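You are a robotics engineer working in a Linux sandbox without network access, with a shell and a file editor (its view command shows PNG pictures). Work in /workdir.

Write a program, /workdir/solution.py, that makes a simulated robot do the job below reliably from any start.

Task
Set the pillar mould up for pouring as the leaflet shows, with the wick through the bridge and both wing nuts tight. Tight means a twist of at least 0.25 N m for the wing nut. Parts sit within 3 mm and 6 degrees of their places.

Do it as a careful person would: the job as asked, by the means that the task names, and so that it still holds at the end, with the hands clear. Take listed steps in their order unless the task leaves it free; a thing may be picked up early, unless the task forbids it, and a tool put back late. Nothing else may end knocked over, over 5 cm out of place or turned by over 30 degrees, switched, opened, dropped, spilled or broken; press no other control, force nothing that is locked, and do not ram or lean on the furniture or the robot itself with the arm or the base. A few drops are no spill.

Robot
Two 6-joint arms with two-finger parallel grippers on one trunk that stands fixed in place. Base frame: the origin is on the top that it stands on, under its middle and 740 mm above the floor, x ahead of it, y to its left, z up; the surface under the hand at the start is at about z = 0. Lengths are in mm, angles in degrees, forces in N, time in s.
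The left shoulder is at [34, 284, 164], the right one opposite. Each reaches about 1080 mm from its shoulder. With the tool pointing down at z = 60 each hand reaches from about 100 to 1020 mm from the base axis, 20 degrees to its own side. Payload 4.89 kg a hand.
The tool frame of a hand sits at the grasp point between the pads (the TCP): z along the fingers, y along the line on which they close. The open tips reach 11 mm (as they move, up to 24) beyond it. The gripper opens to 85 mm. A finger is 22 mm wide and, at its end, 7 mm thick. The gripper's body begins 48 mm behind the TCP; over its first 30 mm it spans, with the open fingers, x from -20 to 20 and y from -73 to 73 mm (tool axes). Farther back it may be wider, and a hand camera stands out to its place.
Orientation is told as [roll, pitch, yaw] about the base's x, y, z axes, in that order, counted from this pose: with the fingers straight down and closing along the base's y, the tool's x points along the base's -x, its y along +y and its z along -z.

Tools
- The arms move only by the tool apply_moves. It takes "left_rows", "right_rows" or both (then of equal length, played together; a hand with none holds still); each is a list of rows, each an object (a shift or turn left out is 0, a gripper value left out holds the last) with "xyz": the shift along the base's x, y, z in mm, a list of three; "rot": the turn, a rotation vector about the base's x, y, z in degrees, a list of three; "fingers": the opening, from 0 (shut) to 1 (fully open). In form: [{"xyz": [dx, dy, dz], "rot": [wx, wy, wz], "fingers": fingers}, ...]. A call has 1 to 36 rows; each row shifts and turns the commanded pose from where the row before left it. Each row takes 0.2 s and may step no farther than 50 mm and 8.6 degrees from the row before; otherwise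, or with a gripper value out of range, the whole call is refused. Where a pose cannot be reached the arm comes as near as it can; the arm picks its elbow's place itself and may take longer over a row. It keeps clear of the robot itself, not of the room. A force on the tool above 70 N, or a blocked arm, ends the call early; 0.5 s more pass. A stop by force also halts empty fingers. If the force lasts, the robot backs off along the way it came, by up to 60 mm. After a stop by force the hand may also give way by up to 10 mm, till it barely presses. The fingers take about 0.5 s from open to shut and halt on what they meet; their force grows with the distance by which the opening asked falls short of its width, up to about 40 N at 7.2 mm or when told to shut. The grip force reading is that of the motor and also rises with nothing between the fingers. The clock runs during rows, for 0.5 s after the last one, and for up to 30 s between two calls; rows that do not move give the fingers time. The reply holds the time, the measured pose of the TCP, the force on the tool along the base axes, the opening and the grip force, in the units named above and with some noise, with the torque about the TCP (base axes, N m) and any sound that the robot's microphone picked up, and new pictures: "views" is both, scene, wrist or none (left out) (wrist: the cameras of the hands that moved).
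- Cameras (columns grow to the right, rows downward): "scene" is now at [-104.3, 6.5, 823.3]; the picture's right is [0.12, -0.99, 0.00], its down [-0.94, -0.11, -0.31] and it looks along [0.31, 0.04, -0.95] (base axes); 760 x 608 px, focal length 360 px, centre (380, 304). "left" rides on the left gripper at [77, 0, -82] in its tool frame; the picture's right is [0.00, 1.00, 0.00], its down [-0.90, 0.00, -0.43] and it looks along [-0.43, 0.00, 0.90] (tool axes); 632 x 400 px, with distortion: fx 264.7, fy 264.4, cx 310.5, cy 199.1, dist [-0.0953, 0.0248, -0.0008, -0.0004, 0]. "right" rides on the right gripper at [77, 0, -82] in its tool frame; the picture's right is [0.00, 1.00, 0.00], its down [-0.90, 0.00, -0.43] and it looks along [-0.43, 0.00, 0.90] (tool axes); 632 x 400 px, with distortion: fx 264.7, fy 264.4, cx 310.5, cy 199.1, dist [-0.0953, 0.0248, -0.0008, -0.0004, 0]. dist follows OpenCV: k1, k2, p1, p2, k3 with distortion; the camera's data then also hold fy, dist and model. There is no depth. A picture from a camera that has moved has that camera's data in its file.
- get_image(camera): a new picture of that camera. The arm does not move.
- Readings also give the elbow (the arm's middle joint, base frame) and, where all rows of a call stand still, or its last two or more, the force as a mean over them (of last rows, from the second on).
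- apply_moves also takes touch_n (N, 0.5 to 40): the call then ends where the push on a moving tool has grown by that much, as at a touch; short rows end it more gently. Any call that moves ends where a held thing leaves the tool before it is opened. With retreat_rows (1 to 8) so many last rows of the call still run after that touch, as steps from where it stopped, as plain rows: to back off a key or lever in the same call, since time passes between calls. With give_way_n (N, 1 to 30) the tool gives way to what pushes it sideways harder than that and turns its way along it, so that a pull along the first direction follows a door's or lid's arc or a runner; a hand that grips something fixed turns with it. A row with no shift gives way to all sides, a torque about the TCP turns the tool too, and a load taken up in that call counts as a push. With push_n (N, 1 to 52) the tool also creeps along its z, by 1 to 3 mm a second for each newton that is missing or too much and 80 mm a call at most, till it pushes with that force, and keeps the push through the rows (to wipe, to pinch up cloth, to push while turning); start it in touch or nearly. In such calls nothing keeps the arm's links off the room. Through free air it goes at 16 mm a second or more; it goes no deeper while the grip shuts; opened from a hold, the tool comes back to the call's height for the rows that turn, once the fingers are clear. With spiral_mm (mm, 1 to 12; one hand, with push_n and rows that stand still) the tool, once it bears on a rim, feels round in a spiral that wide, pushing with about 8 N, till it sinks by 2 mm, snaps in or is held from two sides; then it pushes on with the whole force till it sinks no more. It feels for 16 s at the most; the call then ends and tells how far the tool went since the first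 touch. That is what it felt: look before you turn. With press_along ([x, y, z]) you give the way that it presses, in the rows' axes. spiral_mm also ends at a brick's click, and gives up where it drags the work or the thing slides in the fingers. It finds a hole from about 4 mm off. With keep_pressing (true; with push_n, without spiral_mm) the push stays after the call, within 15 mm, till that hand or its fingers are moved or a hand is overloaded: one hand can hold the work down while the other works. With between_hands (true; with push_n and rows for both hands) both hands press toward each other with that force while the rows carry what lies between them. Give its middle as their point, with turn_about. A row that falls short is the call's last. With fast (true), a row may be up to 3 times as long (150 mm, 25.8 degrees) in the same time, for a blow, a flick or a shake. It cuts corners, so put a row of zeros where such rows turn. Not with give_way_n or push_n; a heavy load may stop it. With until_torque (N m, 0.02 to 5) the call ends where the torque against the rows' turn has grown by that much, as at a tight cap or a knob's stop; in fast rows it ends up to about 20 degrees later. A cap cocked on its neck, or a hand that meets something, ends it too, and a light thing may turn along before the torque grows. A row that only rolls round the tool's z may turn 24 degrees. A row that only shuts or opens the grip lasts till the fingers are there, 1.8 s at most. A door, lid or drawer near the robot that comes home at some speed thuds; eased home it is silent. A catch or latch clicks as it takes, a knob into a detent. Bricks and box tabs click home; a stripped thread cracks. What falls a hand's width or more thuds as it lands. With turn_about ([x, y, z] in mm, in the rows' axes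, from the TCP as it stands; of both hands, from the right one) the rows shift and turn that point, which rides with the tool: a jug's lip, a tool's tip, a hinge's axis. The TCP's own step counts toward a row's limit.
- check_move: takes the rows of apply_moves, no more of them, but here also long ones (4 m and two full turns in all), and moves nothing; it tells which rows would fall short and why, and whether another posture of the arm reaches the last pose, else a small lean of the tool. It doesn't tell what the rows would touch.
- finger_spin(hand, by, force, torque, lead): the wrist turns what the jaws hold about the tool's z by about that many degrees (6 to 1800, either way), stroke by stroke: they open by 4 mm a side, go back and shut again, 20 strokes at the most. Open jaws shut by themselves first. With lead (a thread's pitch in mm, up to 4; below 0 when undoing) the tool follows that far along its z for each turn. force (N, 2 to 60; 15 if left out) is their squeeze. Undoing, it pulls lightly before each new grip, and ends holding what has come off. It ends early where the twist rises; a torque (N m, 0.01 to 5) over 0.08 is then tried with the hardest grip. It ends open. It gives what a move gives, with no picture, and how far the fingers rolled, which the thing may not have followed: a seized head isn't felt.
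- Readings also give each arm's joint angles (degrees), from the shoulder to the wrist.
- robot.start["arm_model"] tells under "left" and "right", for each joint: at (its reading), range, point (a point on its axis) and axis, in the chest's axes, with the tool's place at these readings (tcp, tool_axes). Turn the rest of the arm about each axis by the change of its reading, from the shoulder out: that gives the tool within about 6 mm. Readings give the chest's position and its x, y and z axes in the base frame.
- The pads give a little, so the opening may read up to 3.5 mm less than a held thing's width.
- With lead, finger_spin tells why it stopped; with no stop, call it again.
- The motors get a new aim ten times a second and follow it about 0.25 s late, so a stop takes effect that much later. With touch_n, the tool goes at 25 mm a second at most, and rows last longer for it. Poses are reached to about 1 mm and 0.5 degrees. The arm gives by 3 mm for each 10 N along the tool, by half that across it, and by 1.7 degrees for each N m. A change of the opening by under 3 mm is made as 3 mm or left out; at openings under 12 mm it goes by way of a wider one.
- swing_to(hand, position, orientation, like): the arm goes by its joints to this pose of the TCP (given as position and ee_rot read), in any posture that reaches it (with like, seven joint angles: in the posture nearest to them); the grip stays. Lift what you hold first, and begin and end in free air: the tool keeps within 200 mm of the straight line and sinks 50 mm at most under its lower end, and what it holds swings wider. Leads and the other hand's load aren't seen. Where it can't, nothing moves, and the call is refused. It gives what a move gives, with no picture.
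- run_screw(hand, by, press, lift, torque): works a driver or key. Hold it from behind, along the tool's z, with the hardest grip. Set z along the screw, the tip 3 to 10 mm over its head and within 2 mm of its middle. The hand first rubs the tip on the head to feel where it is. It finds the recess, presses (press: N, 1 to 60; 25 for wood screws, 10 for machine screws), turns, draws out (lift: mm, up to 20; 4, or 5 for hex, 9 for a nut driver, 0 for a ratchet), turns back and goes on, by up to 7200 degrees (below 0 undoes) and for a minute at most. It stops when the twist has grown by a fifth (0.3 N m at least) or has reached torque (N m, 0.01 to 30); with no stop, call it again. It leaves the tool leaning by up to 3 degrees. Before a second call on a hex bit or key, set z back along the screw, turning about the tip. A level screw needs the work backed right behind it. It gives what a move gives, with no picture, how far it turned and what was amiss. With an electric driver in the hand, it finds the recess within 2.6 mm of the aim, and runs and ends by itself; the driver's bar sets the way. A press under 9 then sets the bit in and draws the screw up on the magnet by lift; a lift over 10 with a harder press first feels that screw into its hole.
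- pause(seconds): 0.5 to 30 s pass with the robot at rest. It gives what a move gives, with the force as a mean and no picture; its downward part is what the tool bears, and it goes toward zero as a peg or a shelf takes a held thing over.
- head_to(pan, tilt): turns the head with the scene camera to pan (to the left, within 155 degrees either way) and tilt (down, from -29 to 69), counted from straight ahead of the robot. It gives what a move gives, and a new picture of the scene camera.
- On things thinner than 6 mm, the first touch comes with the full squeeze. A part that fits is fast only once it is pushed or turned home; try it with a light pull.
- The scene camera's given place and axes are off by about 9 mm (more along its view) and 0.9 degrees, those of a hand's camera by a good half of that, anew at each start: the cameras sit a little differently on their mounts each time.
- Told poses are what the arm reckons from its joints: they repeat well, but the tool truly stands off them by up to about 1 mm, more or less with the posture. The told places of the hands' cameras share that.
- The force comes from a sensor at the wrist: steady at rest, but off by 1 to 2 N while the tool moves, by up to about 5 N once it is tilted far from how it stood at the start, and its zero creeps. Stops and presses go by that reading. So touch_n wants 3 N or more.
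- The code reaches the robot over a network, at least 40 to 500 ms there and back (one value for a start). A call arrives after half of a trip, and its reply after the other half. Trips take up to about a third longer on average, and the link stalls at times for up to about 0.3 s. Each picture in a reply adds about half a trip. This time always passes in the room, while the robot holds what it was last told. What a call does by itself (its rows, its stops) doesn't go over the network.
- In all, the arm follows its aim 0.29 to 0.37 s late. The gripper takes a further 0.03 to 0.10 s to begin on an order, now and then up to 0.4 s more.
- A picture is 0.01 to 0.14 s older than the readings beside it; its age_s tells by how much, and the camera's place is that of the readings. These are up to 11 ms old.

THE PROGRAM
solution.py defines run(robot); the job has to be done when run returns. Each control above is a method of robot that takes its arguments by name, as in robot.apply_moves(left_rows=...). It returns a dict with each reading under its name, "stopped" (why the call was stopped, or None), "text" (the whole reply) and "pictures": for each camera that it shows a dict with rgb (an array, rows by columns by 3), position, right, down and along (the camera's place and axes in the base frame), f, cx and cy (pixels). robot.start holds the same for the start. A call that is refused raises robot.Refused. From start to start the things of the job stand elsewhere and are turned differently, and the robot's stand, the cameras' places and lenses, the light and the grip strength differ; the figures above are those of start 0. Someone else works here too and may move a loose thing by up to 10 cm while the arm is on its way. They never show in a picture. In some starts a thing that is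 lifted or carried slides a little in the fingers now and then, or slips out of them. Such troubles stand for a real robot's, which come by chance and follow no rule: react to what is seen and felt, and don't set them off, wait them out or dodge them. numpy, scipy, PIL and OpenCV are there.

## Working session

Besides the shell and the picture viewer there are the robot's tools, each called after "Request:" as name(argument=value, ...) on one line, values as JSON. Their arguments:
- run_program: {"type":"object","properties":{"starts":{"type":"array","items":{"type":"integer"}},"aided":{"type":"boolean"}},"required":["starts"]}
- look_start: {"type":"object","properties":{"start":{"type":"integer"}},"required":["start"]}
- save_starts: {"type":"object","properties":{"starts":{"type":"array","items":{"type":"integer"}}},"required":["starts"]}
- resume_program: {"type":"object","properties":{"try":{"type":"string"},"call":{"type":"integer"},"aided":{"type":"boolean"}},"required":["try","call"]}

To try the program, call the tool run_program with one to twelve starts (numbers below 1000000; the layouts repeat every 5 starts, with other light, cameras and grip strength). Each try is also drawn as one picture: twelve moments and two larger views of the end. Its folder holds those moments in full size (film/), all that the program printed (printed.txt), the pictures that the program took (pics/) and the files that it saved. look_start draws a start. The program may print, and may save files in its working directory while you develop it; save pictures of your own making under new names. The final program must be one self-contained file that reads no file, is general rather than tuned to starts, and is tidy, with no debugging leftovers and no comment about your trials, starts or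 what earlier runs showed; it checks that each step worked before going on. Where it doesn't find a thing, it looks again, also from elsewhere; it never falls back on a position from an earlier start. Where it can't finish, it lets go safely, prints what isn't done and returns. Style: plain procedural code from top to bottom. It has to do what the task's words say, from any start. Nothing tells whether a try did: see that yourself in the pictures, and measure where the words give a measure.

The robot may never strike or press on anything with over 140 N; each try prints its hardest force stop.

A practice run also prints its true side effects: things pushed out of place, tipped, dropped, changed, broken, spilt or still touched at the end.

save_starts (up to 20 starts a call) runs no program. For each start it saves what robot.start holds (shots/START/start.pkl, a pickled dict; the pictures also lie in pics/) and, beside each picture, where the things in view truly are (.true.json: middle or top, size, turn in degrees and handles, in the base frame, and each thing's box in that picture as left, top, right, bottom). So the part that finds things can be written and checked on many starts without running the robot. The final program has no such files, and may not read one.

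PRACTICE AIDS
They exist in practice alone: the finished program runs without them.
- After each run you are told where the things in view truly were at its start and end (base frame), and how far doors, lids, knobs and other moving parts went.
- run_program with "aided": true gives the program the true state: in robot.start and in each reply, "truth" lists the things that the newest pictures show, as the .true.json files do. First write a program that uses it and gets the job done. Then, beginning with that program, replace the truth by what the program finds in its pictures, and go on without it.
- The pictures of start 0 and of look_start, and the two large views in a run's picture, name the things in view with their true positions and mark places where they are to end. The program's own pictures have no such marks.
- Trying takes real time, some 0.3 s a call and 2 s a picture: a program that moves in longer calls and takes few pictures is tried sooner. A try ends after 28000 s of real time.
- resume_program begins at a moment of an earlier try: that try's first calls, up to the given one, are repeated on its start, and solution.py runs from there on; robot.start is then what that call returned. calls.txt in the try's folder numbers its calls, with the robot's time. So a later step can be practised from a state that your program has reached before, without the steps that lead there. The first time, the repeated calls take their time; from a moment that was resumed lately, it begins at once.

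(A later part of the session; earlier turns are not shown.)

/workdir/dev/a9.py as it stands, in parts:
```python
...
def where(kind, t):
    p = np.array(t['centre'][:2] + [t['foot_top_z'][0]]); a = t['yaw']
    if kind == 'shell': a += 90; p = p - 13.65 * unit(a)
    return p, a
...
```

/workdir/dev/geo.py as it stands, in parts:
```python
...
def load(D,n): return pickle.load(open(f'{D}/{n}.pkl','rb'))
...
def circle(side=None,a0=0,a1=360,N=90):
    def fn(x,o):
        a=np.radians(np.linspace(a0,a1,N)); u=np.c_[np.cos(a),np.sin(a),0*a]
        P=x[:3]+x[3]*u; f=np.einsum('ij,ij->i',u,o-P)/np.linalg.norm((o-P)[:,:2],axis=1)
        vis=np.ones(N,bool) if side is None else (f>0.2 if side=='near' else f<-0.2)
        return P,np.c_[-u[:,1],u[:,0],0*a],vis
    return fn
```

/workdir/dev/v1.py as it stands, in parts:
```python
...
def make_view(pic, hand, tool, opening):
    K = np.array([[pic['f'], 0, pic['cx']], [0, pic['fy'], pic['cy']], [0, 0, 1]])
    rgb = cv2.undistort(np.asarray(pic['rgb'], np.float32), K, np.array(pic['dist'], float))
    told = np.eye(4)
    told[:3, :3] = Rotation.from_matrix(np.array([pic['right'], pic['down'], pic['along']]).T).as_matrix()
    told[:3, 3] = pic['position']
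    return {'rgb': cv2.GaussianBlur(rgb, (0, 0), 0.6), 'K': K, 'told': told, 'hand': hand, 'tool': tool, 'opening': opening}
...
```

```bash
cd /workdir/dev; cat > p1.py <<'E'
"""Sets the pillar mould up for pouring: seal, wick, two shells, band, collar, bridge, two wing nuts.

A pose is a 4 x 4 matrix in the base frame (mm, degrees). A part's frame sits at the middle of its foot.
A hand's frame sits at the TCP and lies like the base frame while the fingers point down and close along y.
"""
import cv2
import numpy as np
from scipy.optimize import least_squares
from scipy.spatial.transform import Rotation

SIDE = {'left': 1, 'right': -1}
state = {}


# ---------------------------------------------------------------- frames

def frame(place=(0, 0, 0), turn=(0, 0, 0)):
    pose = np.eye(4)
    pose[:3, :3] = Rotation.from_rotvec(turn, degrees=True).as_matrix()
    pose[:3, 3] = place
    return pose


def spot(x, y, z, yaw=0.0):
    return frame((x, y, z), (0, 0, yaw))


def inv(pose):
    return np.linalg.inv(pose)


def carry(pose, points):
    return points @ pose[:3, :3].T + pose[:3, 3]


def heading(pose):
    return np.degrees(np.arctan2(-pose[0, 1], pose[1, 1]))


def rotvec(pose):
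    return Rotation.from_matrix(pose[:3, :3]).as_rotvec(degrees=True)


def apart(a, b):
    return np.linalg.norm(a[:2, 3] - b[:2, 3])


def wrap(angle, span=360):
    return (angle + span / 2) % span - span / 2


# ---------------------------------------------------------------- shapes
# An edge point is a row: place, tangent, normal of the wall beside it, and when it shows as an edge.

TOP, FOOT, RIM, FLANK = range(4)


def arc(radius, z, mode, wall=1, x=0, span=(0, 360), n=48):
    a = np.radians(span[0] + (np.arange(n) + 0.5) / n * (span[1] - span[0]))
    c, s, o = np.cos(a), np.sin(a), np.zeros(n)
    return np.c_[x + radius * c, radius * s, o + z, -s, c, o, wall * c, wall * s, o, o + mode]


def straight(start, end, normal, mode, n):
    d = np.subtract(end, start)
    return np.array([[*(start + d * (i + 0.5) / n), *(d / np.linalg.norm(d)), *normal, mode] for i in range(n)])


def oblong(a, b, z, corner, mode):
    return np.vstack([straight((corner - a, s * b, z), (a - corner, s * b, z), (0, s, 0), mode, 30) for s in (1, -1)]
                     + [straight((s * a, corner - b, z), (s * a, b - corner, z), (s, 0, 0), mode, 30 * b // a + 2)
                        for s in (1, -1)])


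def drum(radius, low, high, x=0, span=(0, 360)):
    return np.vstack([arc(radius, z, TOP, 1, x, span, 16)[:, :3] for z in (low, high)])


def brick(xs, ys, zs):
    return np.array([(x, y, z) for x in xs for y in ys for z in zs], float)


def shape(edges, paint, colour, bulk, hides=(), yaws=(0,), floors=(12, 0)):
    """paint: points that show the colour; bulk: convex lumps that make up the part; hides: those that hide its edges."""
    return {'edges': np.vstack(edges), 'paint': paint[:, :3], 'colour': colour, 'bulk': list(bulk),
            'hides': list(hides), 'yaws': yaws, 'floors': floors}


POST_X = 56
HALF = (-88, 88)
POSTS = [drum(r, low, high, x) for x in (POST_X, -POST_X) for r, low, high in ((7.5, 12, 121), (4, 121, 142))]
SHAPES = {
    'stand': shape([oblong(78, 46, 12, 10, TOP), arc(29.4, 24.5, RIM, -1)]
                   + [arc(r, z, RIM, 1, x, n=n) for x in (POST_X, -POST_X) for r, z, n in ((7.5, 121, 24), (3, 142, 12))],
                   brick((-66, -40, 40, 66), (-38, -22, 22, 38), [12]), (-0.24, -0.12, -0.55),
                   POSTS + [brick((-78, 0, 78), (-46, 46), (0, 12))], POSTS, range(-180, 0, 4), [0]),
    'seal': shape([arc(20.5, 20.6, RIM), arc(12.3, 20.6, RIM, -1, n=32), arc(27.4, 2.5, RIM)],
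                  arc(16.5, 20.6, RIM, n=12), (0.54, 0.19, -0.2),
                  [drum(21.5, 3, 21), drum(27.3, 0, 3)], [drum(20.7, 3, 21)]),
    'wick': shape([arc(10, 0.5, RIM, n=24)]
                  + [straight((1.5 * c, 1.5 * s, 20), (1.5 * c, 1.5 * s, 105), (c, s, 0), FLANK, 14)
                     for c, s in arc(1, 0, RIM, n=12)[:, :2]],
                  np.vstack([arc(6, 0.5, RIM, n=8)[:, :3], brick([0], [0], (40, 60, 80, 100))]), (0.02, -0.02, -0.1),
                  [drum(10, 0, 2), drum(1.5, 2, 107)]),
    'shell': shape([arc(21.9, 89.6, RIM, -1, span=HALF, n=28), arc(25, 88.5, RIM, span=HALF, n=28),
                    arc(27.3, 43.5, FOOT, span=HALF, n=24)]
                   + [straight((0, s * 25, 48), (0, s * 25, 88), (0, s, 0), FOOT, 10) for s in (1, -1)]
                   + [straight((0, s * 22.4, 89), (0, s * 24.6, 89), (-1, 0, 0), RIM, 2) for s in (1, -1)],
                   arc(23.4, 89.6, RIM, span=HALF, n=16), (0.03, 0.0, -0.15),
                   [drum(25, 44, 90, span=(-96, 96)), drum(27.3, 0, 44, span=(-96, 96))], yaws=range(-180, 180, 10)),
    'band': shape([arc(29, 15.6, TOP), arc(29.1, 0, FOOT), arc(25.4, 14.8, TOP, -1), arc(25.3, 1.2, FOOT, -1)],
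                  arc(27.2, 15.6, RIM, n=24), (0.53, -0.6, -0.35), [drum(29, 0, 16)]),
    'collar': shape([arc(29, 21.5, TOP), arc(29.1, 0, FOOT), arc(26.2, 21.5, TOP, -1), arc(21.9, 8, FOOT, -1)],
                    arc(27.2, 21.5, RIM, n=24), (-0.36, 0.4, -0.35), [drum(29, 0, 22)]),
    'bridge': shape([oblong(70, 9, 7.4, 4, TOP), oblong(70, 9, 0, 4, FOOT), arc(2.4, 7.8, RIM, -1, n=8)]
                    + [arc(4.6, 7.8, RIM, -1, x, n=12) for x in (POST_X, -POST_X)],
                    brick((-65, -45, -25, -10, 10, 25, 45, 65), (-4, 4), [7.4]), (0.0, 0.03, -0.85),
                    [brick((-70, -35, 0, 35, 70), (-9, 9), (0, 8))], yaws=range(-180, 0, 3), floors=(20, 12, 0)),
    'nut': shape([arc(r, z, mode, wall, span=(a + 25, a + 155), n=10) for a in (0, 180)
                  for r, z, mode, wall in ((7.8, 11, TOP, 1), (7.9, 0, FOOT, 1), (4.3, 11, RIM, -1))]
                 + [straight((s * 9, t * 1.9, 15), (s * 15, t * 1.9, 20), (0, t, 0), RIM, 6) for s in (1, -1) for t in (1, -1)],
                 np.vstack([arc(6, 11, RIM, n=8)[:, :3], brick((-15, -13, -11, 11, 13, 15), [0], [20])]), (0.24, -0.72, -0.3),
                 [drum(8, 0, 11), brick((-18.5, 18.5), (-2, 2), (8, 21))], yaws=range(-180, 0, 10)),
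}


def bulk(kind, pose):
    return [carry(pose, lump) for lump in SHAPES[kind]['bulk']]


def tip_reach(opening):
    return np.interp(opening, [0, 17, 43, 58, 85], [23.7, 24.1, 21.9, 19.0, 10.8])


def finger_lumps(opening):
    y, tip = opening / 2, -tip_reach(opening)
    lumps = [brick((-38, 20), (-45, 45), (58, 80))]
    for s in (1, -1):
        lumps += [brick((-11, 11), (s * y, s * (y + 8)), (tip, tip + 38)),
                  np.vstack([brick((-9, 9), (s * (y + 7), s * (y + 14)), [tip + 4]),
                             brick((-15, 15), (s * y, s * (y + 20)), [tip + 38])]),
                  np.vstack([brick((-20, 20), (s * (y - 2), s * (y + 32)), [tip + 38]),
                             brick((-20, 20), (s * 2, s * 76), [70])])]
    return lumps


# ---------------------------------------------------------------- pictures

def make_view(picture, hand, pose, opening):
    lens = np.array([[picture['f'], 0, picture['cx']], [0, picture['fy'], picture['cy']], [0, 0, 1]])
    rgb = cv2.undistort(np.asarray(picture['rgb'], np.float32), lens, np.array(picture['dist'], float))
    axes = Rotation.from_matrix(np.array([picture['right'], picture['down'], picture['along']]).T)
    return {'rgb': cv2.GaussianBlur(rgb, (0, 0), 0.6), 'lens': lens, 'hand': hand, 'pose': pose, 'opening': opening,
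            'told': frame(picture['position'], axes.as_rotvec(degrees=True))}


def camera(view):
    return view['told'] @ state['eye'][view['hand']]


def project(view, points, seat=None):
    q = carry(inv(camera(view) if seat is None else seat), points)
    return q[:, :2] / np.maximum(q[:, 2:], 1) * view['lens'].diagonal()[:2] + view['lens'][:2, 2]


def sample(image, pixels):
    pixels = np.float32(pixels)
    return cv2.remap(image, pixels[..., 0], pixels[..., 1], cv2.INTER_LINEAR)


def hue(rgb):
    """Red and blue against green, and brightness, all as logarithms."""
    c = np.log(rgb + 8)
    return np.stack([c[..., 0] - c[..., 1], c[..., 2] - c[..., 1], c.mean(axis=-1)], axis=-1)


def white_of(view):
    colours = hue(view['rgb'][::4, ::4]).reshape(-1, 3)
    pale = (colours[:, 2] > np.median(colours[:, 2])) & (np.hypot(colours[:, 0], colours[:, 1]) < 0.25)
    return np.median(colours[pale], axis=0) if pale.any() else np.array([0, 0, 5.0])


def likeness(kind, rgb, hand):
    off = (hue(rgb) - state['white'][hand] - SHAPES[kind]['colour']) / (0.13, 0.18, 0.4 if kind == 'bridge' else 0.8)
    return np.exp(-0.5 * np.sum(off ** 2, axis=-1))


def skyline(view, lumps):
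    """For each pixel, the height of the tallest thing in the way there."""
    tops = np.full(view['rgb'].shape[:2], 1e4, np.float32)
    tops[3:-3, 3:-3] = -1e4
    lumps = [(lump[:, 2].max(), lump) for lump in lumps]
    lumps += [(1e4, carry(view['pose'], lump)) for lump in finger_lumps(view['opening'])]
    for top, lump in sorted(lumps, key=lambda pair: pair[0]):
        hull = cv2.convexHull(np.int32(np.clip(project(view, lump), -3000, 3000).round()))
        cv2.polylines(cv2.fillConvexPoly(tops, hull, float(top)), [hull], True, float(top), 3)
    return tops


def unhidden(view, tops, points):
    at = np.clip(np.int32(project(view, points) + 0.5), 0, np.array(tops.shape[::-1]) - 1)
    return tops[at[:, 1], at[:, 0]] < points[:, 2] + 2


def showing(edges, toward):
    along = np.sum(edges[:, 6:9] * toward, axis=1)
    facing, mode = along / np.linalg.norm(toward, axis=1), edges[:, 9]
    return ((mode == RIM) | (mode == TOP) & (facing < 0) | (mode == FOOT) & (facing > 0.03)
            | (mode == FLANK) & (abs(along) < 0.26 * np.linalg.norm(toward[:, :2], axis=1)))


def find_edges(view, pixels, normals, reach):
    """The picture's edge points within reach of the pixels, along the normals, and whether each is a clear one."""
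    steps = np.arange(-reach - 1.5, reach + 1.6, 0.25)
    profile = sample(view['rgb'], pixels[:, None] + steps[:, None] * normals[:, None])
    slope = cv2.GaussianBlur(np.linalg.norm(profile[:, 6:] - profile[:, :-6], axis=2), (9, 1), 1.5)
    steps, middle = steps[4:-4], slope[:, 1:-1]
    peaks = np.where((middle >= slope[:, :-2]) & (middle > slope[:, 2:]), middle, 0)
    row, i = np.arange(len(pixels)), np.argmax(np.sqrt(peaks) * np.exp(-0.5 * (steps / reach) ** 2), axis=1)
    before, peak, after = slope[row, i], peaks[row, i], slope[row, i + 2]
    shift = np.clip(0.5 * (before - after) / np.minimum(before - 2 * peak + after, -1e-6), -1, 1)
    found = pixels + (steps[i] + 0.25 * shift)[:, None] * normals
    side = normals[:, ::-1] * (1, -1)
    ends = sample(view['rgb'], np.stack([found + side, found - side], axis=1))
    return found, peak > np.maximum(5, 1.5 * np.linalg.norm(ends[:, 0] - ends[:, 1], axis=1))


def fit(kind, guess, views, spread, others=(), pivot=None, reaches=(5, 3, 2, 1.5), eye_spread=(0,) * 6, rows=slice(None)):
    """Shifts and turns the guess about the pivot, by about spread, till the shape's edges lie on those of the views.

    With eye_spread the camera's seat on the hand is fitted too. Gives the pose and a merit from 0 to 1:
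    the share of the edges that were found, times how well the colour matches.
    """
    model, hand = SHAPES[kind], views[0]['hand']
    edges, eye = model['edges'][rows], state['eye'][hand]
    pivot = frame(guess[:3, 3]) if pivot is None else pivot
    scale = np.r_[spread, eye_spread].astype(float)

    def unpack(x):
        d = scale.copy()
        d[scale > 0] *= x
        return pivot @ frame(d[:3], d[3:6]) @ inv(pivot) @ guess, eye @ frame(d[6:9], d[9:])

    def misses(x):
        pose, seat = unpack(x)
        return np.concatenate([np.sum((project(view, carry(pose, points), view['told'] @ seat) - found) * normals, axis=1)
                               for view, points, found, normals in marks])

    def cost(x):
        r = misses(x) / (0.25 * reach)
        return np.r_[np.sign(r) * np.sqrt(np.log1p(r * r)), x]

    x = np.zeros(np.count_nonzero(scale))
    pose = guess
    for reach in reaches:
        marks, colours, total = [], [], 0
        for view in views:
            tops = skyline(view, [carry(pose, lump) for lump in model['hides']] + list(others))
            seen = showing(edges, (inv(pose) @ camera(view))[:3, 3] - edges[:, :3])
            seen = edges[seen & unhidden(view, tops, carry(pose, edges[:, :3]))]
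            paint = carry(pose, model['paint'])
            paint = paint[unhidden(view, tops, paint)]
            if len(paint):
                colours += list(likeness(kind, sample(view['rgb'], project(view, paint)[None])[0], hand))
            if len(seen):
                pixels = project(view, carry(pose, seen[:, :3]))
                along = project(view, carry(pose, seen[:, :3] + 0.2 * seen[:, 3:6])) - pixels
                normals = along[:, ::-1] * (1, -1) / (np.linalg.norm(along, axis=1, keepdims=True) + 1e-9)
                found, clear = find_edges(view, pixels, normals, reach)
                marks.append((view, seen[clear, :3], found[clear], normals[clear]))
                total += len(seen)
        if sum(len(mark[1]) for mark in marks) < 8:
            return guess, 0.0
        x = least_squares(cost, x, max_nfev=20).x
        pose, state['eye'][hand] = unpack(x)
    state['dbg'] = (np.sum(abs(misses(x)) < 0.8) / total, np.mean(colours) if colours else -1, total)
    return pose, np.sum(abs(misses(x)) < 0.8) / total * (np.sqrt(np.mean(colours)) if colours else 0.5)


CELL = 1.5
MARGIN = 60


def plan_view(kind, views, corner, size, z):
    """The views laid onto the level z: the direction of their edges (doubled, as cosine and sine) and the colour's match."""
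    sums = np.zeros((4, size[1], size[0]), np.float32)
    for view in views:
        grid = np.array([[CELL, 0, corner[0]], [0, CELL, corner[1]], [0, 0, z], [0, 0, 1]])
        layers = np.dstack([view['rgb'], np.float32(skyline(view, []) < 0)])
        flat = cv2.warpPerspective(layers, view['lens'] @ inv(camera(view))[:3] @ grid, size,
                                   flags=cv2.INTER_LINEAR | cv2.WARP_INVERSE_MAP)
        log = np.log(flat[..., :3] + 20)
        gx, gy = (cv2.Sobel(log, -1, *order, scale=1 / 8) for order in ((1, 0), (0, 1)))
        xx, yy, xy = (cv2.GaussianBlur(np.sum(a * b, axis=2), (0, 0), 0.6) for a, b in ((gx, gx), (gy, gy), (gx, gy)))
        strength = xx + yy + 0.002
        valid = cv2.erode(np.float32(flat[..., 3] > 0.99), np.ones((3, 3)))
        sums += valid * np.array([(xx - yy) / strength, 2 * xy / strength, likeness(kind, flat[..., :3], view['hand']), valid])
    return sums[:3] / np.maximum(sums[3], 1)


def candidates(kind, views, low, high, count=4):
    """The likeliest upright poses of a part with its middle between the corners low and high."""
    model = SHAPES[kind]
    edges = model['edges'][(abs(model['edges'][:, 5]) < 0.7) & (model['edges'][:, 9] != FOOT)]
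    nx, ny = np.int32(np.subtract(high, low) / CELL)
    corner, size = np.subtract(low, MARGIN * CELL), (nx + 2 * MARGIN, ny + 2 * MARGIN)
    best, floors, yaws = np.zeros((3, ny, nx), np.float32)
    for floor in model['floors']:
        levels = {round(z / 3) for z in np.r_[edges[:, 2], model['paint'][:, 2]]}
        maps = {level: plan_view(kind, views, corner, size, floor + 3 * level) for level in levels}

        def under(point):
            i, j = np.int32(np.round(point[:2] / CELL)) + MARGIN
            return maps[round(point[2] / 3)][:, j:j + ny, i:i + nx]

        for yaw in model['yaws']:
            turned = spot(0, 0, 0, yaw)
            angles = 2 * (np.arctan2(edges[:, 4], edges[:, 3]) + np.radians(yaw + 90))
            score = sum(np.float32(np.cos(a)) * under(p)[0] + np.float32(np.sin(a)) * under(p)[1]
                        for p, a in zip(carry(turned, edges[:, :3]), angles)) / len(edges)
            score *= sum(under(p)[2] for p in carry(turned, model['paint'])) / len(model['paint'])
            better = score > best
            best[better], floors[better], yaws[better] = score[better], floor, yaw
    poses = []
    for _ in range(count):
        j, i = np.unravel_index(np.argmax(best), best.shape)
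        if best[j, i] > 0.05:
            poses.append(spot(low[0] + CELL * i, low[1] + CELL * j, floors[j, i], yaws[j, i]))
            state.setdefault('scores', []).append(best[j, i])
        cv2.circle(best, (int(i), int(j)), 12, 0, -1)
    return poses
E
cat > d2.py <<'E'
import glob,pickle,numpy as np,cv2,os,sys,time
import importlib
np.set_printoptions(precision=2,suppress=True,linewidth=200)
import p1 as S
from p1 import *
state.update(eye={h:np.eye(4) for h in SIDE},white={})
FULL = {'stand': 'mould stand', 'seal': 'pink mould seal', 'wick': 'long wick', 'shell': 'mould shell', 'band': 'orange clamp', 'collar': 'blue pouring', 'bridge': 'wick bridge', 'nut': 'wing nut'}
def loadv(f):
    d=pickle.load(open(f,'rb'))
    if isinstance(d['pose'],tuple): T=np.eye(4); T[:3,3],T[:3,:3]=d['pose']; T=T@np.diag([-1,1,-1,1.])
    else: T=d['pose']
    v=make_view(d['pic'],d['h'],T,d['w']); v['truth']=d['truth']; v['name']=f; v['d']=d; return v
def views(run,tag,hand=None):
    vs=[loadv(f) for f in sorted(glob.glob(f'{run}/*_{tag}.pkl'))]
    return [v for v in vs if hand is None or v['hand']==hand]
def true(v,kind,near=None):
    out=[]
    for t in v['truth']:
        if FULL[kind] in t['name']:
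            a=t['yaw']; p=np.array(t['centre'][:2]+[t['foot_top_z'][0]])
            if kind=='shell': a+=90; p=p-13.65*np.array([np.cos(np.radians(a)),np.sin(np.radians(a)),0])
            out.append(spot(*p,a))
    near=v['pose'] if near is None else near
    return sorted(out,key=lambda M:apart(M,near))
def p6(M): return np.r_[M[:3,3],rotvec(M)]
def draw(v,kind,M,others=(),s=4,half=70,centre=None):
    E=SHAPES[kind]['edges']; P=carry(M,E[:,:3]); uv=project(v,P); seen=showing(E,(inv(M)@camera(v))[:3,3]-E[:,:3])
    vis=unhidden(v,skyline(v,[carry(M,B) for B in SHAPES[kind]['hides']]+list(others)),P)
    c=(uv.min(0)+uv.max(0))/2 if centre is None else centre
    A=np.array([[-s,0,(c[0]+half)*s],[0,-s,(c[1]+half)*s]])
    im=cv2.warpAffine(v['rgb'][:,:,::-1].clip(0,255).astype(np.uint8),A,(int(round(2*half*s)),int(round(2*half*s))),flags=cv2.INTER_CUBIC)
    for q,a,b in zip(uv,seen,vis):
        if a: cv2.circle(im,tuple(((A[:,:2]@q+A[:,2])*16).astype(int)),16,(0,255,0) if b else (0,0,255),-1,cv2.LINE_AA,4)
    return im
def sheet(ims,cols,out='/workdir/tmp/m.png'):
    ims=list(ims)
    while len(ims)%cols: ims.append(ims[0]*0)
    cv2.imwrite(out,np.vstack([np.hstack(ims[i:i+cols]) for i in range(0,len(ims),cols)]))
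def setup(s):
    eyes=pickle.load(open('/workdir/dev/eyes.pkl','rb')); run=f'/workdir/runs/019_start{s}'
    for h in SIDE:
        state['eye'][h]=eyes[s,h]; state['white'][h]=white_of(views(run,'survey',h)[0])
    return run
E
cat > t5.py <<'E'
from d2 import *
for s in (1,2,3,4):
    run=setup(s)
    for h,kinds in (('right',('stand','seal','wick','shell')),('left',('stand','band','collar','bridge','nut'))):
        sv=views(run,'survey',h)
        for kind in kinds:
            vs=sv[:1] if kind=='stand' else sv[1:3]
            t0=time.time(); state['scores']=[]
            lo,hi=((60,-120),(320,120)) if kind=='stand' else ((-30,0),(330,420)) if h=='right' else ((-30,-420),(330,0))
            cs=candidates(kind,vs,lo,hi); t1=time.time(); out=[]
            for M,sc in zip(cs,state['scores']):
                F,q=fit(kind,M,vs,(4,4,0,0,0,8*(len(SHAPES[kind]['yaws'])>1)),reaches=(3,2,1.5))
                T=true(vs[0],kind,F)[0]; e=apart(T,F)
                out.append('%s%.2f/%.2f(%.2f,%.2f)'%('*' if e<4 else ' ',sc,q,*state['dbg'][:2])+(' e%.1f z%d y%.0f'%(e,F[2,3],wrap(heading(F)-heading(T),360 if kind=='shell' else 180)*(len(SHAPES[kind]['yaws'])>1)) if e<4 else ''))
            print(s,kind,'%.1f+%.1fs'%(t1-t0,time.time()-t1),' |'.join(out))
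E
python t5.py
```

```text
1 stand 1.8+0.4s *0.61/0.91(0.94,0.93) e1.0 z0 y-0 | 0.21/0.32(0.38,0.75) | 0.17/0.26(0.32,0.69) | 0.15/0.24(0.27,0.76)
1 seal 0.7+0.2s *0.88/0.92(0.93,0.98) e1.0 z12 y-0 | 0.12/0.20(0.26,0.61)
1 wick 1.4+0.2s *0.74/0.79(0.85,0.88) e0.3 z12 y-0 | 0.16/0.09(0.11,0.74) | 0.15/0.13(0.21,0.36) | 0.15/0.12(0.20,0.34)Traceback (most recent call last):
  File "/workdir/dev/t5.py", line 10, in <module>
    cs=candidates(kind,vs,lo,hi); t1=time.time(); out=[]
  File "/workdir/dev/p1.py", line 319, in candidates
    score = sum(np.float32(np.cos(a)) * under(p)[0] + np.float32(np.sin(a)) * under(p)[1]
            ~~~^^^^^^^^^^^^^^^^^^^^^^^^^^^^^^^^^^^^^^^^^^^^^^^^^^^^^^^^^^^^^^^^^^^^^^^^^^
                for p, a in zip(carry(turned, edges[:, :3]), angles)) / len(edges)
                ^^^^^^^^^^^^^^^^^^^^^^^^^^^^^^^^^^^^^^^^^^^^^^^^^^^^^
  File "/workdir/dev/p1.py", line 319, in <genexpr>
    score = sum(np.float32(np.cos(a)) * under(p)[0] + np.float32(np.sin(a)) * under(p)[1]
                                        ~~~~~^^^
  File "/workdir/dev/p1.py", line 314, in under
    return maps[round(point[2] / 3)][:, j:j + ny, i:i + nx]
           ~~~~^^^^^^^^^^^^^^^^^^^^^
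KeyError: 29
```

```bash
cd /workdir/dev; sed -i 's|{round(z / 3) for z|{int(z / 3 + 0.55) for z|; s|maps\[round(point\[2\] / 3)\]|maps[int(point[2] / 3 + 0.55)]|' p1.py; python t5.py
```

```text
1 stand 0.9+0.2s *0.61/0.91(0.94,0.93) e1.0 z0 y-0 | 0.21/0.32(0.38,0.75) | 0.17/0.26(0.32,0.69) | 0.15/0.24(0.27,0.76)
1 seal 0.5+0.1s *0.88/0.92(0.93,0.98) e1.0 z12 y-0 | 0.12/0.20(0.26,0.61)
1 wick 1.2+0.2s *0.74/0.79(0.85,0.88) e0.3 z12 y-0 | 0.16/0.09(0.11,0.74) | 0.15/0.13(0.21,0.36) | 0.15/0.12(0.20,0.34)
1 shell 1.2+0.3s *0.85/0.85(0.88,0.94) e0.2 z12 y1 |*0.82/0.84(0.84,0.99) e0.6 z12 y-0 | 0.41/0.18(0.19,0.93) | 0.40/0.26(0.31,0.70)
1 stand 1.2+0.3s *0.52/0.74(0.78,0.89) e0.6 z0 y-0 | 0.22/0.28(0.33,0.74) | 0.18/0.24(0.31,0.61) | 0.15/0.28(0.35,0.61)
1 band 0.2+0.1s *0.61/0.34(0.50,0.47) e1.3 z0 y0
1 collar 0.2+0.1s *0.65/0.73(0.94,0.61) e1.6 z12 y0
1 bridge 3.7+0.2s *0.66/0.72(0.74,0.94) e1.2 z20 y-0 | 0.36/0.35(0.37,0.88) | 0.35/0.38(0.41,0.83) | 0.22/0.12(0.14,0.68)
1 nut 1.1+0.4s *0.38/0.30(0.46,0.43) e3.9 z0 y-14 |*0.35/0.53(0.69,0.58) e2.3 z12 y-2 | 0.09/0.16(0.26,0.36) | 0.06/0.06(0.14,0.20)
2 stand 0.8+0.2s *0.63/0.86(0.92,0.88) e1.0 z0 y0 | 0.19/0.28(0.34,0.68) | 0.19/0.28(0.35,0.64) | 0.19/0.22(0.27,0.65)
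2 seal 0.4+0.1s *0.73/0.84(0.92,0.85) e1.4 z12 y0 | 0.12/0.12(0.16,0.55)
2 wick 1.0+0.2s *0.76/0.76(0.83,0.84) e1.3 z12 y0 | 0.21/0.11(0.12,0.72) | 0.19/0.11(0.13,0.66) | 0.19/0.14(0.15,0.86)
2 shell 1.0+0.2s *0.79/0.75(0.76,0.97) e0.8 z12 y-1 |*0.79/0.80(0.86,0.87) e0.9 z12 y1 | 0.49/0.41(0.44,0.87) | 0.43/0.19(0.22,0.77)
2 stand 0.8+0.2s *0.59/0.78(0.83,0.87) e1.0 z0 y0 | 0.17/0.23(0.26,0.75) | 0.16/0.22(0.29,0.56) | 0.16/0.24(0.31,0.59)
2 band 0.2+0.0s *0.67/0.42(0.56,0.56) e2.7 z0 y0
2 collar 0.2+0.0s *0.67/0.70(0.92,0.58) e1.0 z12 y0
2 bridge 3.8+0.2s *0.66/0.67(0.71,0.89) e2.0 z20 y0 | 0.38/0.33(0.36,0.84) | 0.35/0.33(0.37,0.78) | 0.23/0.19(0.22,0.78)
2 nut 1.2+0.1s *0.29/0.29(0.71,0.17) e0.4 z12 y-11 |*0.21/0.26(0.72,0.13) e1.2 z12 y-11
3 stand 0.8+0.2s *0.67/0.88(0.93,0.90) e0.7 z0 y-0 | 0.21/0.29(0.35,0.68) | 0.19/0.25(0.30,0.70) | 0.16/0.18(0.22,0.64)
3 seal 0.4+0.2s *0.86/0.88(0.89,0.97) e0.9 z12 y-0 | 0.10/0.18(0.23,0.63) | 0.05/0.08(0.10,0.68)
3 wick 0.9+0.2s *0.73/0.77(0.82,0.89) e0.6 z12 y-0 | 0.20/0.14(0.14,0.88) | 0.19/0.10(0.10,0.98) | 0.18/0.25(0.29,0.76)
3 shell 0.8+0.2s *0.86/0.93(0.95,0.97) e1.3 z12 y-0 |*0.81/0.82(0.83,0.99) e0.6 z12 y-1 | 0.41/0.11(0.12,0.87) | 0.37/0.17(0.19,0.77)
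3 stand 0.8+0.2s *0.67/0.78(0.83,0.90) e1.3 z0 y-0 | 0.20/0.19(0.24,0.62) | 0.20/0.26(0.33,0.61) | 0.20/0.29(0.38,0.58)
3 band 0.2+0.1s *0.82/0.69(0.76,0.82) e1.3 z12 y-0
3 collar 0.2+0.0s *0.72/0.71(0.87,0.68) e0.8 z12 y-0
3 bridge 3.0+0.3s *0.68/0.51(0.52,0.93) e3.5 z12 y0 | 0.39/0.38(0.42,0.83) | 0.38/0.31(0.35,0.82) | 0.22/0.15(0.17,0.75)
3 nut 0.9+0.1s *0.25/0.42(0.66,0.41) e0.9 z12 y1 |*0.22/0.43(0.73,0.34) e1.1 z12 y1 | 0.07/0.09(0.20,0.19)
4 stand 0.7+0.2s *0.64/0.79(0.84,0.88) e0.7 z0 y-0 | 0.19/0.15(0.19,0.65) | 0.18/0.22(0.27,0.68) | 0.17/0.21(0.25,0.71)
4 seal 0.4+0.2s *0.86/0.91(0.93,0.97) e0.9 z12 y-0 | 0.11/0.17(0.22,0.62) | 0.06/0.10(0.12,0.72)
4 wick 0.8+0.2s *0.69/0.74(0.81,0.85) e1.0 z12 y-0 | 0.23/0.09(0.09,0.97) | 0.21/0.22(0.24,0.84) | 0.20/0.15(0.17,0.79)
4 shell 0.8+0.2s *0.83/0.87(0.91,0.91) e0.9 z12 y1 |*0.80/0.83(0.84,0.98) e0.5 z12 y-0 | 0.43/0.18(0.20,0.83) | 0.38/0.12(0.12,0.96)
4 stand 0.8+0.2s *0.58/0.78(0.85,0.86) e0.9 z0 y-0 | 0.19/0.25(0.32,0.62) | 0.16/0.22(0.26,0.70) | 0.16/0.25(0.34,0.55)
4 band 0.2+0.1s *0.59/0.38(0.53,0.51) e3.4 z0 y0
4 collar 0.2+0.0s *0.70/0.71(0.91,0.61) e1.1 z12 y0
4 bridge 2.6+0.4s *0.68/0.53(0.55,0.93) e0.8 z12 y-0 | 0.38/0.32(0.34,0.86) | 0.37/0.31(0.34,0.81) | 0.23/0.16(0.18,0.83)
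4 nut 1.5+0.3s *0.34/0.46(0.65,0.51) e1.4 z12 y3 |*0.31/0.29(0.69,0.18) e0.6 z12 y12 | 0.07/0.10(0.23,0.20)
```

```bash
cd /workdir/dev; cat > t6.py <<'E'
from d2 import *
ims=[]
for s in (2,3):
    run=setup(s)
    for v in views(run,'cal','left')+views(run,'check','left')+views(run,'bridge_far')+views(run,'bridge_at')+views(run,'band_at')+views(run,'nut_done'):
        for M in true(v,'nut'):
            uv=project(v,carry(M,np.array([[0,0,10.]])))[0]; d=(inv(M)@camera(v))[:3,3]
            if 30<uv[0]<600 and 30<uv[1]<370 and abs(d[1])>0.45*abs(d[2]) and np.linalg.norm(d)<260 and unhidden(v,skyline(v,[]),M[None,:3,3])[0]:
                F,q=fit('nut',M,[v],(2,2,0,0,0,3),reaches=(3,2,1.5),rows=slice(0,60))
                print(v['name'],d,q); h=np.linalg.norm(d)
                ims.append(draw(v,'nut',F,s=h/20,half=200/(h/20),centre=uv)[:400,:400])
sheet(ims[:12],4)
E
python t6.py
```

```text
/workdir/runs/019_start2/116_check.pkl [ 71.27 -99.68 166.51] 0.6494176167599353
/workdir/runs/019_start2/117_check.pkl [ -11.2  -117.31  169.27] 0.658247733769162
/workdir/runs/019_start3/116_check.pkl [ 90.89 -88.18 175.38] 0.6676872322992367
/workdir/runs/019_start3/085_bridge_at.pkl [-122.98  158.13  119.97] 0.5504707339002546
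/workdir/runs/019_start3/065_band_at.pkl [-86.96  57.06 116.68] 0.7478054205851503
/workdir/runs/019_start3/115_nut_done.pkl [ -28.84 -154.7   155.26] 0.6577011471821899
```

View /workdir/tmp/m.png

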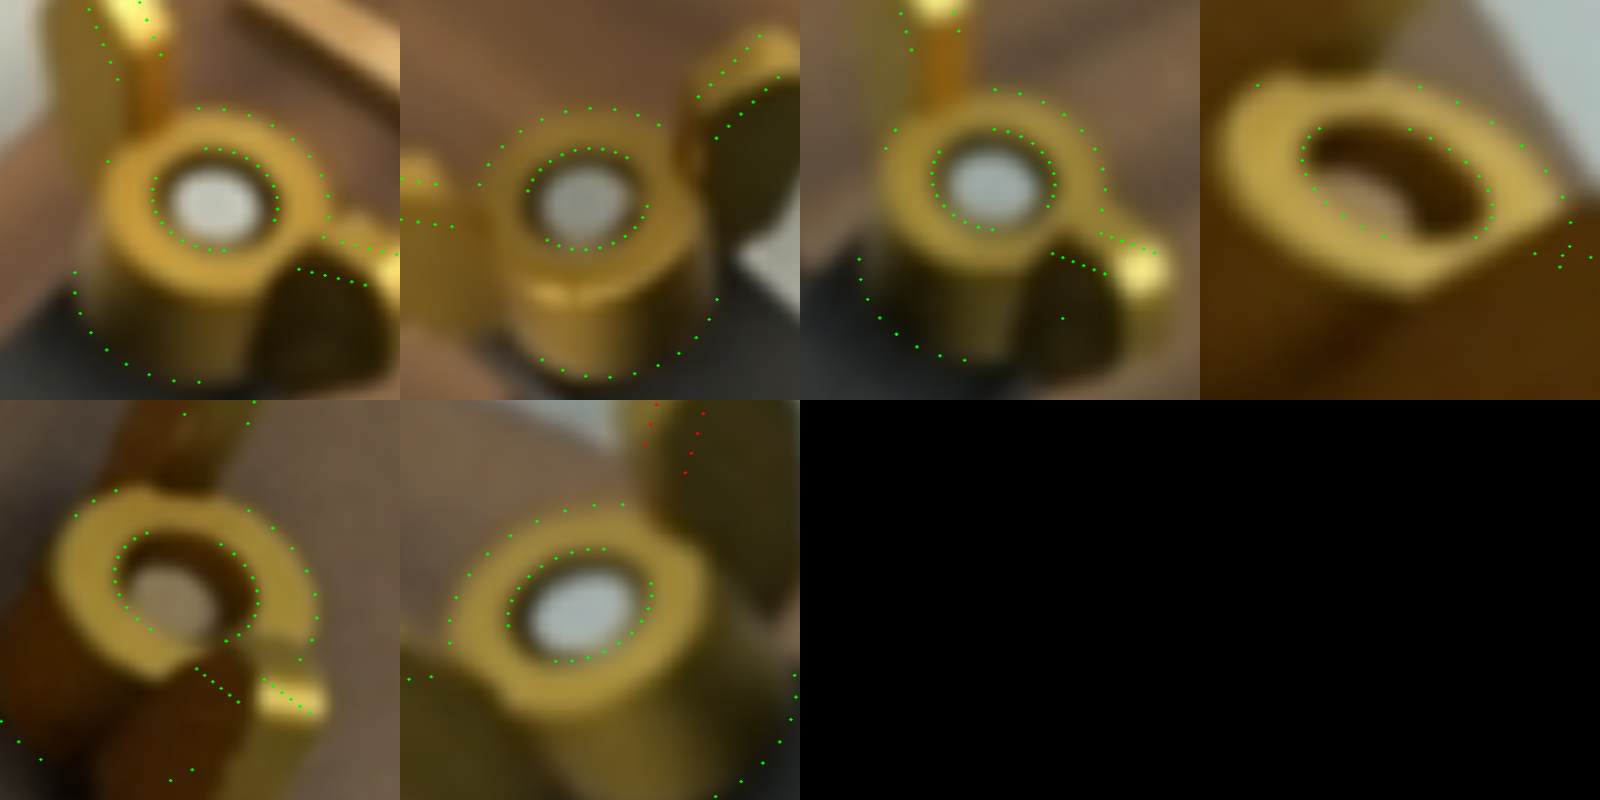

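```bash
cd /workdir/dev; cat > t6.py <<'E'
from d2 import *
ims=[]
for s in (1,2,3,4):
    run=setup(s)
    for v in views(run,'check','left')+views(run,'nut_done'):
        for M in true(v,'nut'):
            uv=project(v,carry(M,np.array([[0,0,10.]])))[0]; d=(inv(M)@camera(v))[:3,3]
            if 30<uv[0]<600 and 30<uv[1]<370 and abs(d[1])>0.6*abs(d[2]) and np.linalg.norm(d)<260 and unhidden(v,skyline(v,[]),M[None,:3,3])[0]:
                F,q=fit('nut',M,[v],(2,2,0,0,0,0),reaches=(3,2,1.5),rows=slice(0,60))
                X,Z=np.meshgrid(np.arange(-25,25,0.1),np.arange(28,-4,-0.1))
                im=sample(v['rgb'],project(v,carry(F,np.c_[X.ravel(),X.ravel()*0+2*np.sign(d[1]),Z.ravel()])).reshape(*X.shape,2))
                im=((im/255)**0.6*255).astype(np.uint8)[:,:,::-1].copy()
                for x in range(-20,21,5):
                    for z in range(0,26,5): cv2.circle(im,(250+10*x,280-10*z),1,(255,0,0),-1)
                ims.append(im)
sheet(ims[:9],3)
E
python t6.py
```

```text
(no output)
```

View /workdir/tmp/m.png

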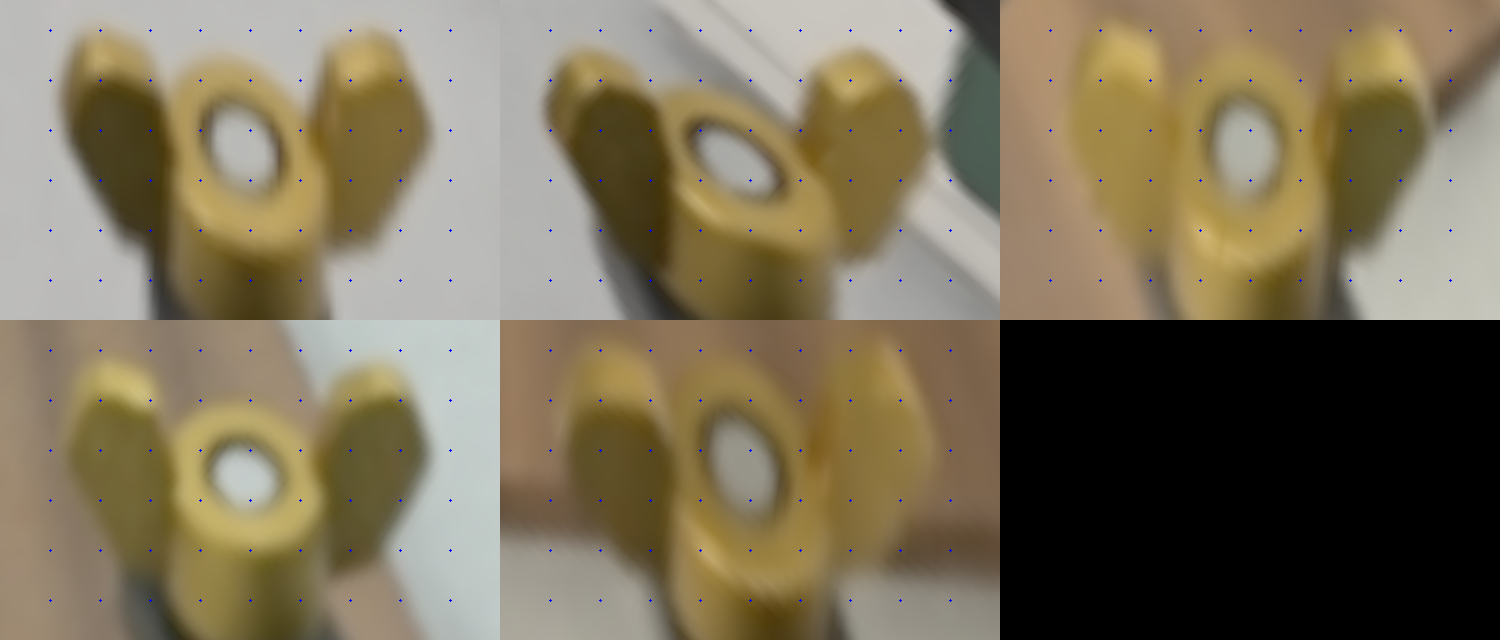

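```bash
cd /workdir/dev; cat > t7.py <<'E'
from d2 import *
for s in range(20):
    d=pickle.load(open(f'/workdir/shots/{s}/start.pkl','rb')); o=[]
    for h in SIDE:
        H=frame(d[h+'_position']); H[:3,:3]=Rotation.from_euler('xyz',d[h+'_ee_rot'],degrees=True).as_matrix()
        p=d['pictures'][h]; o+=[carry(inv(H),np.array([p['position']]))[0],np.array(d[h+'_ee_rot']),round(p['f'],1)]
    print(s,*o)
print([k for k in d])
E
python t7.py; grep -n "" /workdir/runs/019_start2/calls.txt | sed -n '20,30p' | cut -c1-200
```

```text
0 [-77.8   0.3  81.8] [0. 0. 0.] 264.7 [-76.2  -0.4  81.5] [0. 0. 0.] 264.7
1 [-77.4    0.44  81.9 ] [0.  0.  0.1] 264.7 [-76.7  -0.6  81.5] [0. 0. 0.] 264.7
2 [-77.7   -0.34  81.8 ] [-0.1  0.   0. ] 264.7 [-76.1   0.1  81.6] [0. 0. 0.] 264.7
3 [-76.4  -0.6  81.6] [0. 0. 0.] 264.7 [-77.44   0.3   81.56] [0.  0.1 0. ] 264.7
4 [-76.6   -0.83  82.  ] [ 0.   0.  -0.1] 264.7 [-76.9   0.5  81.6] [0. 0. 0.] 264.7
5 [-76.5    0.59  81.8 ] [-0.1  0.   0.1] 264.7 [-77.5   -0.36  81.6 ] [0.  0.  0.1] 264.7
6 [-77.4   -0.04  82.1 ] [-0.1  0.   0. ] 264.7 [-76.5    0.24  81.5 ] [0.1 0.  0. ] 264.7
7 [-77.4  -0.4  81.7] [0. 0. 0.] 264.7 [-76.4   0.4  81.5] [0. 0. 0.] 264.7
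8 [-77.    0.6  81.8] [0. 0. 0.] 264.7 [-76.6  -0.4  81.7] [0. 0. 0.] 264.7
9 [-76.64   0.63  81.57] [0.  0.1 0.1] 264.7 [-77.6  -0.2  81.6] [0. 0. 0.] 264.7
10 [-77.8   0.4  81.7] [0. 0. 0.] 264.7 [-76.5  -0.3  81.6] [0. 0. 0.] 264.7
11 [-77.2  -1.   81.8] [0. 0. 0.] 264.7 [-76.26   0.33  81.53] [ 0.  -0.1  0.1] 264.7
12 [-76.    0.1  82. ] [0. 0. 0.] 264.7 [-77.5   -0.34  81.5 ] [ 0.   0.  -0.1] 264.7
13 [-76.5  -0.2  81.7] [0. 0. 0.] 264.7 [-77.5   0.1  81.6] [0. 0. 0.] 264.7
14 [-77.6   0.9  81.5] [0. 0. 0.] 264.7 [-76.56  -0.53  81.63] [ 0.1 -0.1 -0.2] 264.7
15 [-76.6    0.57  81.9 ] [ 0.   0.  -0.1] 264.7 [-77.3  -0.4  81.9] [0. 0. 0.] 264.7
16 [-77.56   0.44  81.84] [ 0.  -0.1  0.1] 264.7 [-76.74  -0.5   81.47] [0.  0.1 0. ] 264.7
17 [-76.3   0.   81.9] [0. 0. 0.] 264.7 [-77.1   0.1  81.8] [0. 0. 0.] 264.7
18 [-76.9   0.8  81.9] [0. 0. 0.] 264.7 [-76.96  -0.4   81.83] [ 0.  -0.1  0. ] 264.7
19 [-76.96   0.5   81.83] [ 0.  -0.1  0. ] 264.7 [-76.7   -0.73  81.8 ] [ 0.   0.  -0.1] 264.7
['stopped', 'text', 't', 'left_position', 'left_ee_rot', 'left_wrist_force', 'left_torque', 'left_gripper_width', 'left_finger_force', 'left_joint angles', 'left_elbow', 'right_position', 'right_ee_rot', 'right_wrist_force', 'right_torque', 'right_gripper_width', 'right_finger_force', 'right_joint angles', 'right_elbow', 'chest position', 'chest axes', 'head pan, tilt', 'pictures', 'arm_model']
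20:20 31.8 s apply_moves
21:21 32.9 s apply_moves
22:22 34.1 s apply_moves
23:23 35.8 s apply_moves
24:24 36.9 s apply_moves
25:25 38.2 s apply_moves
26:26 39.2 s apply_moves
27:27 39.3 s check_move
28:28 40.2 s apply_moves
29:29 42.3 s apply_moves
30:30 43.5 s apply_moves
```

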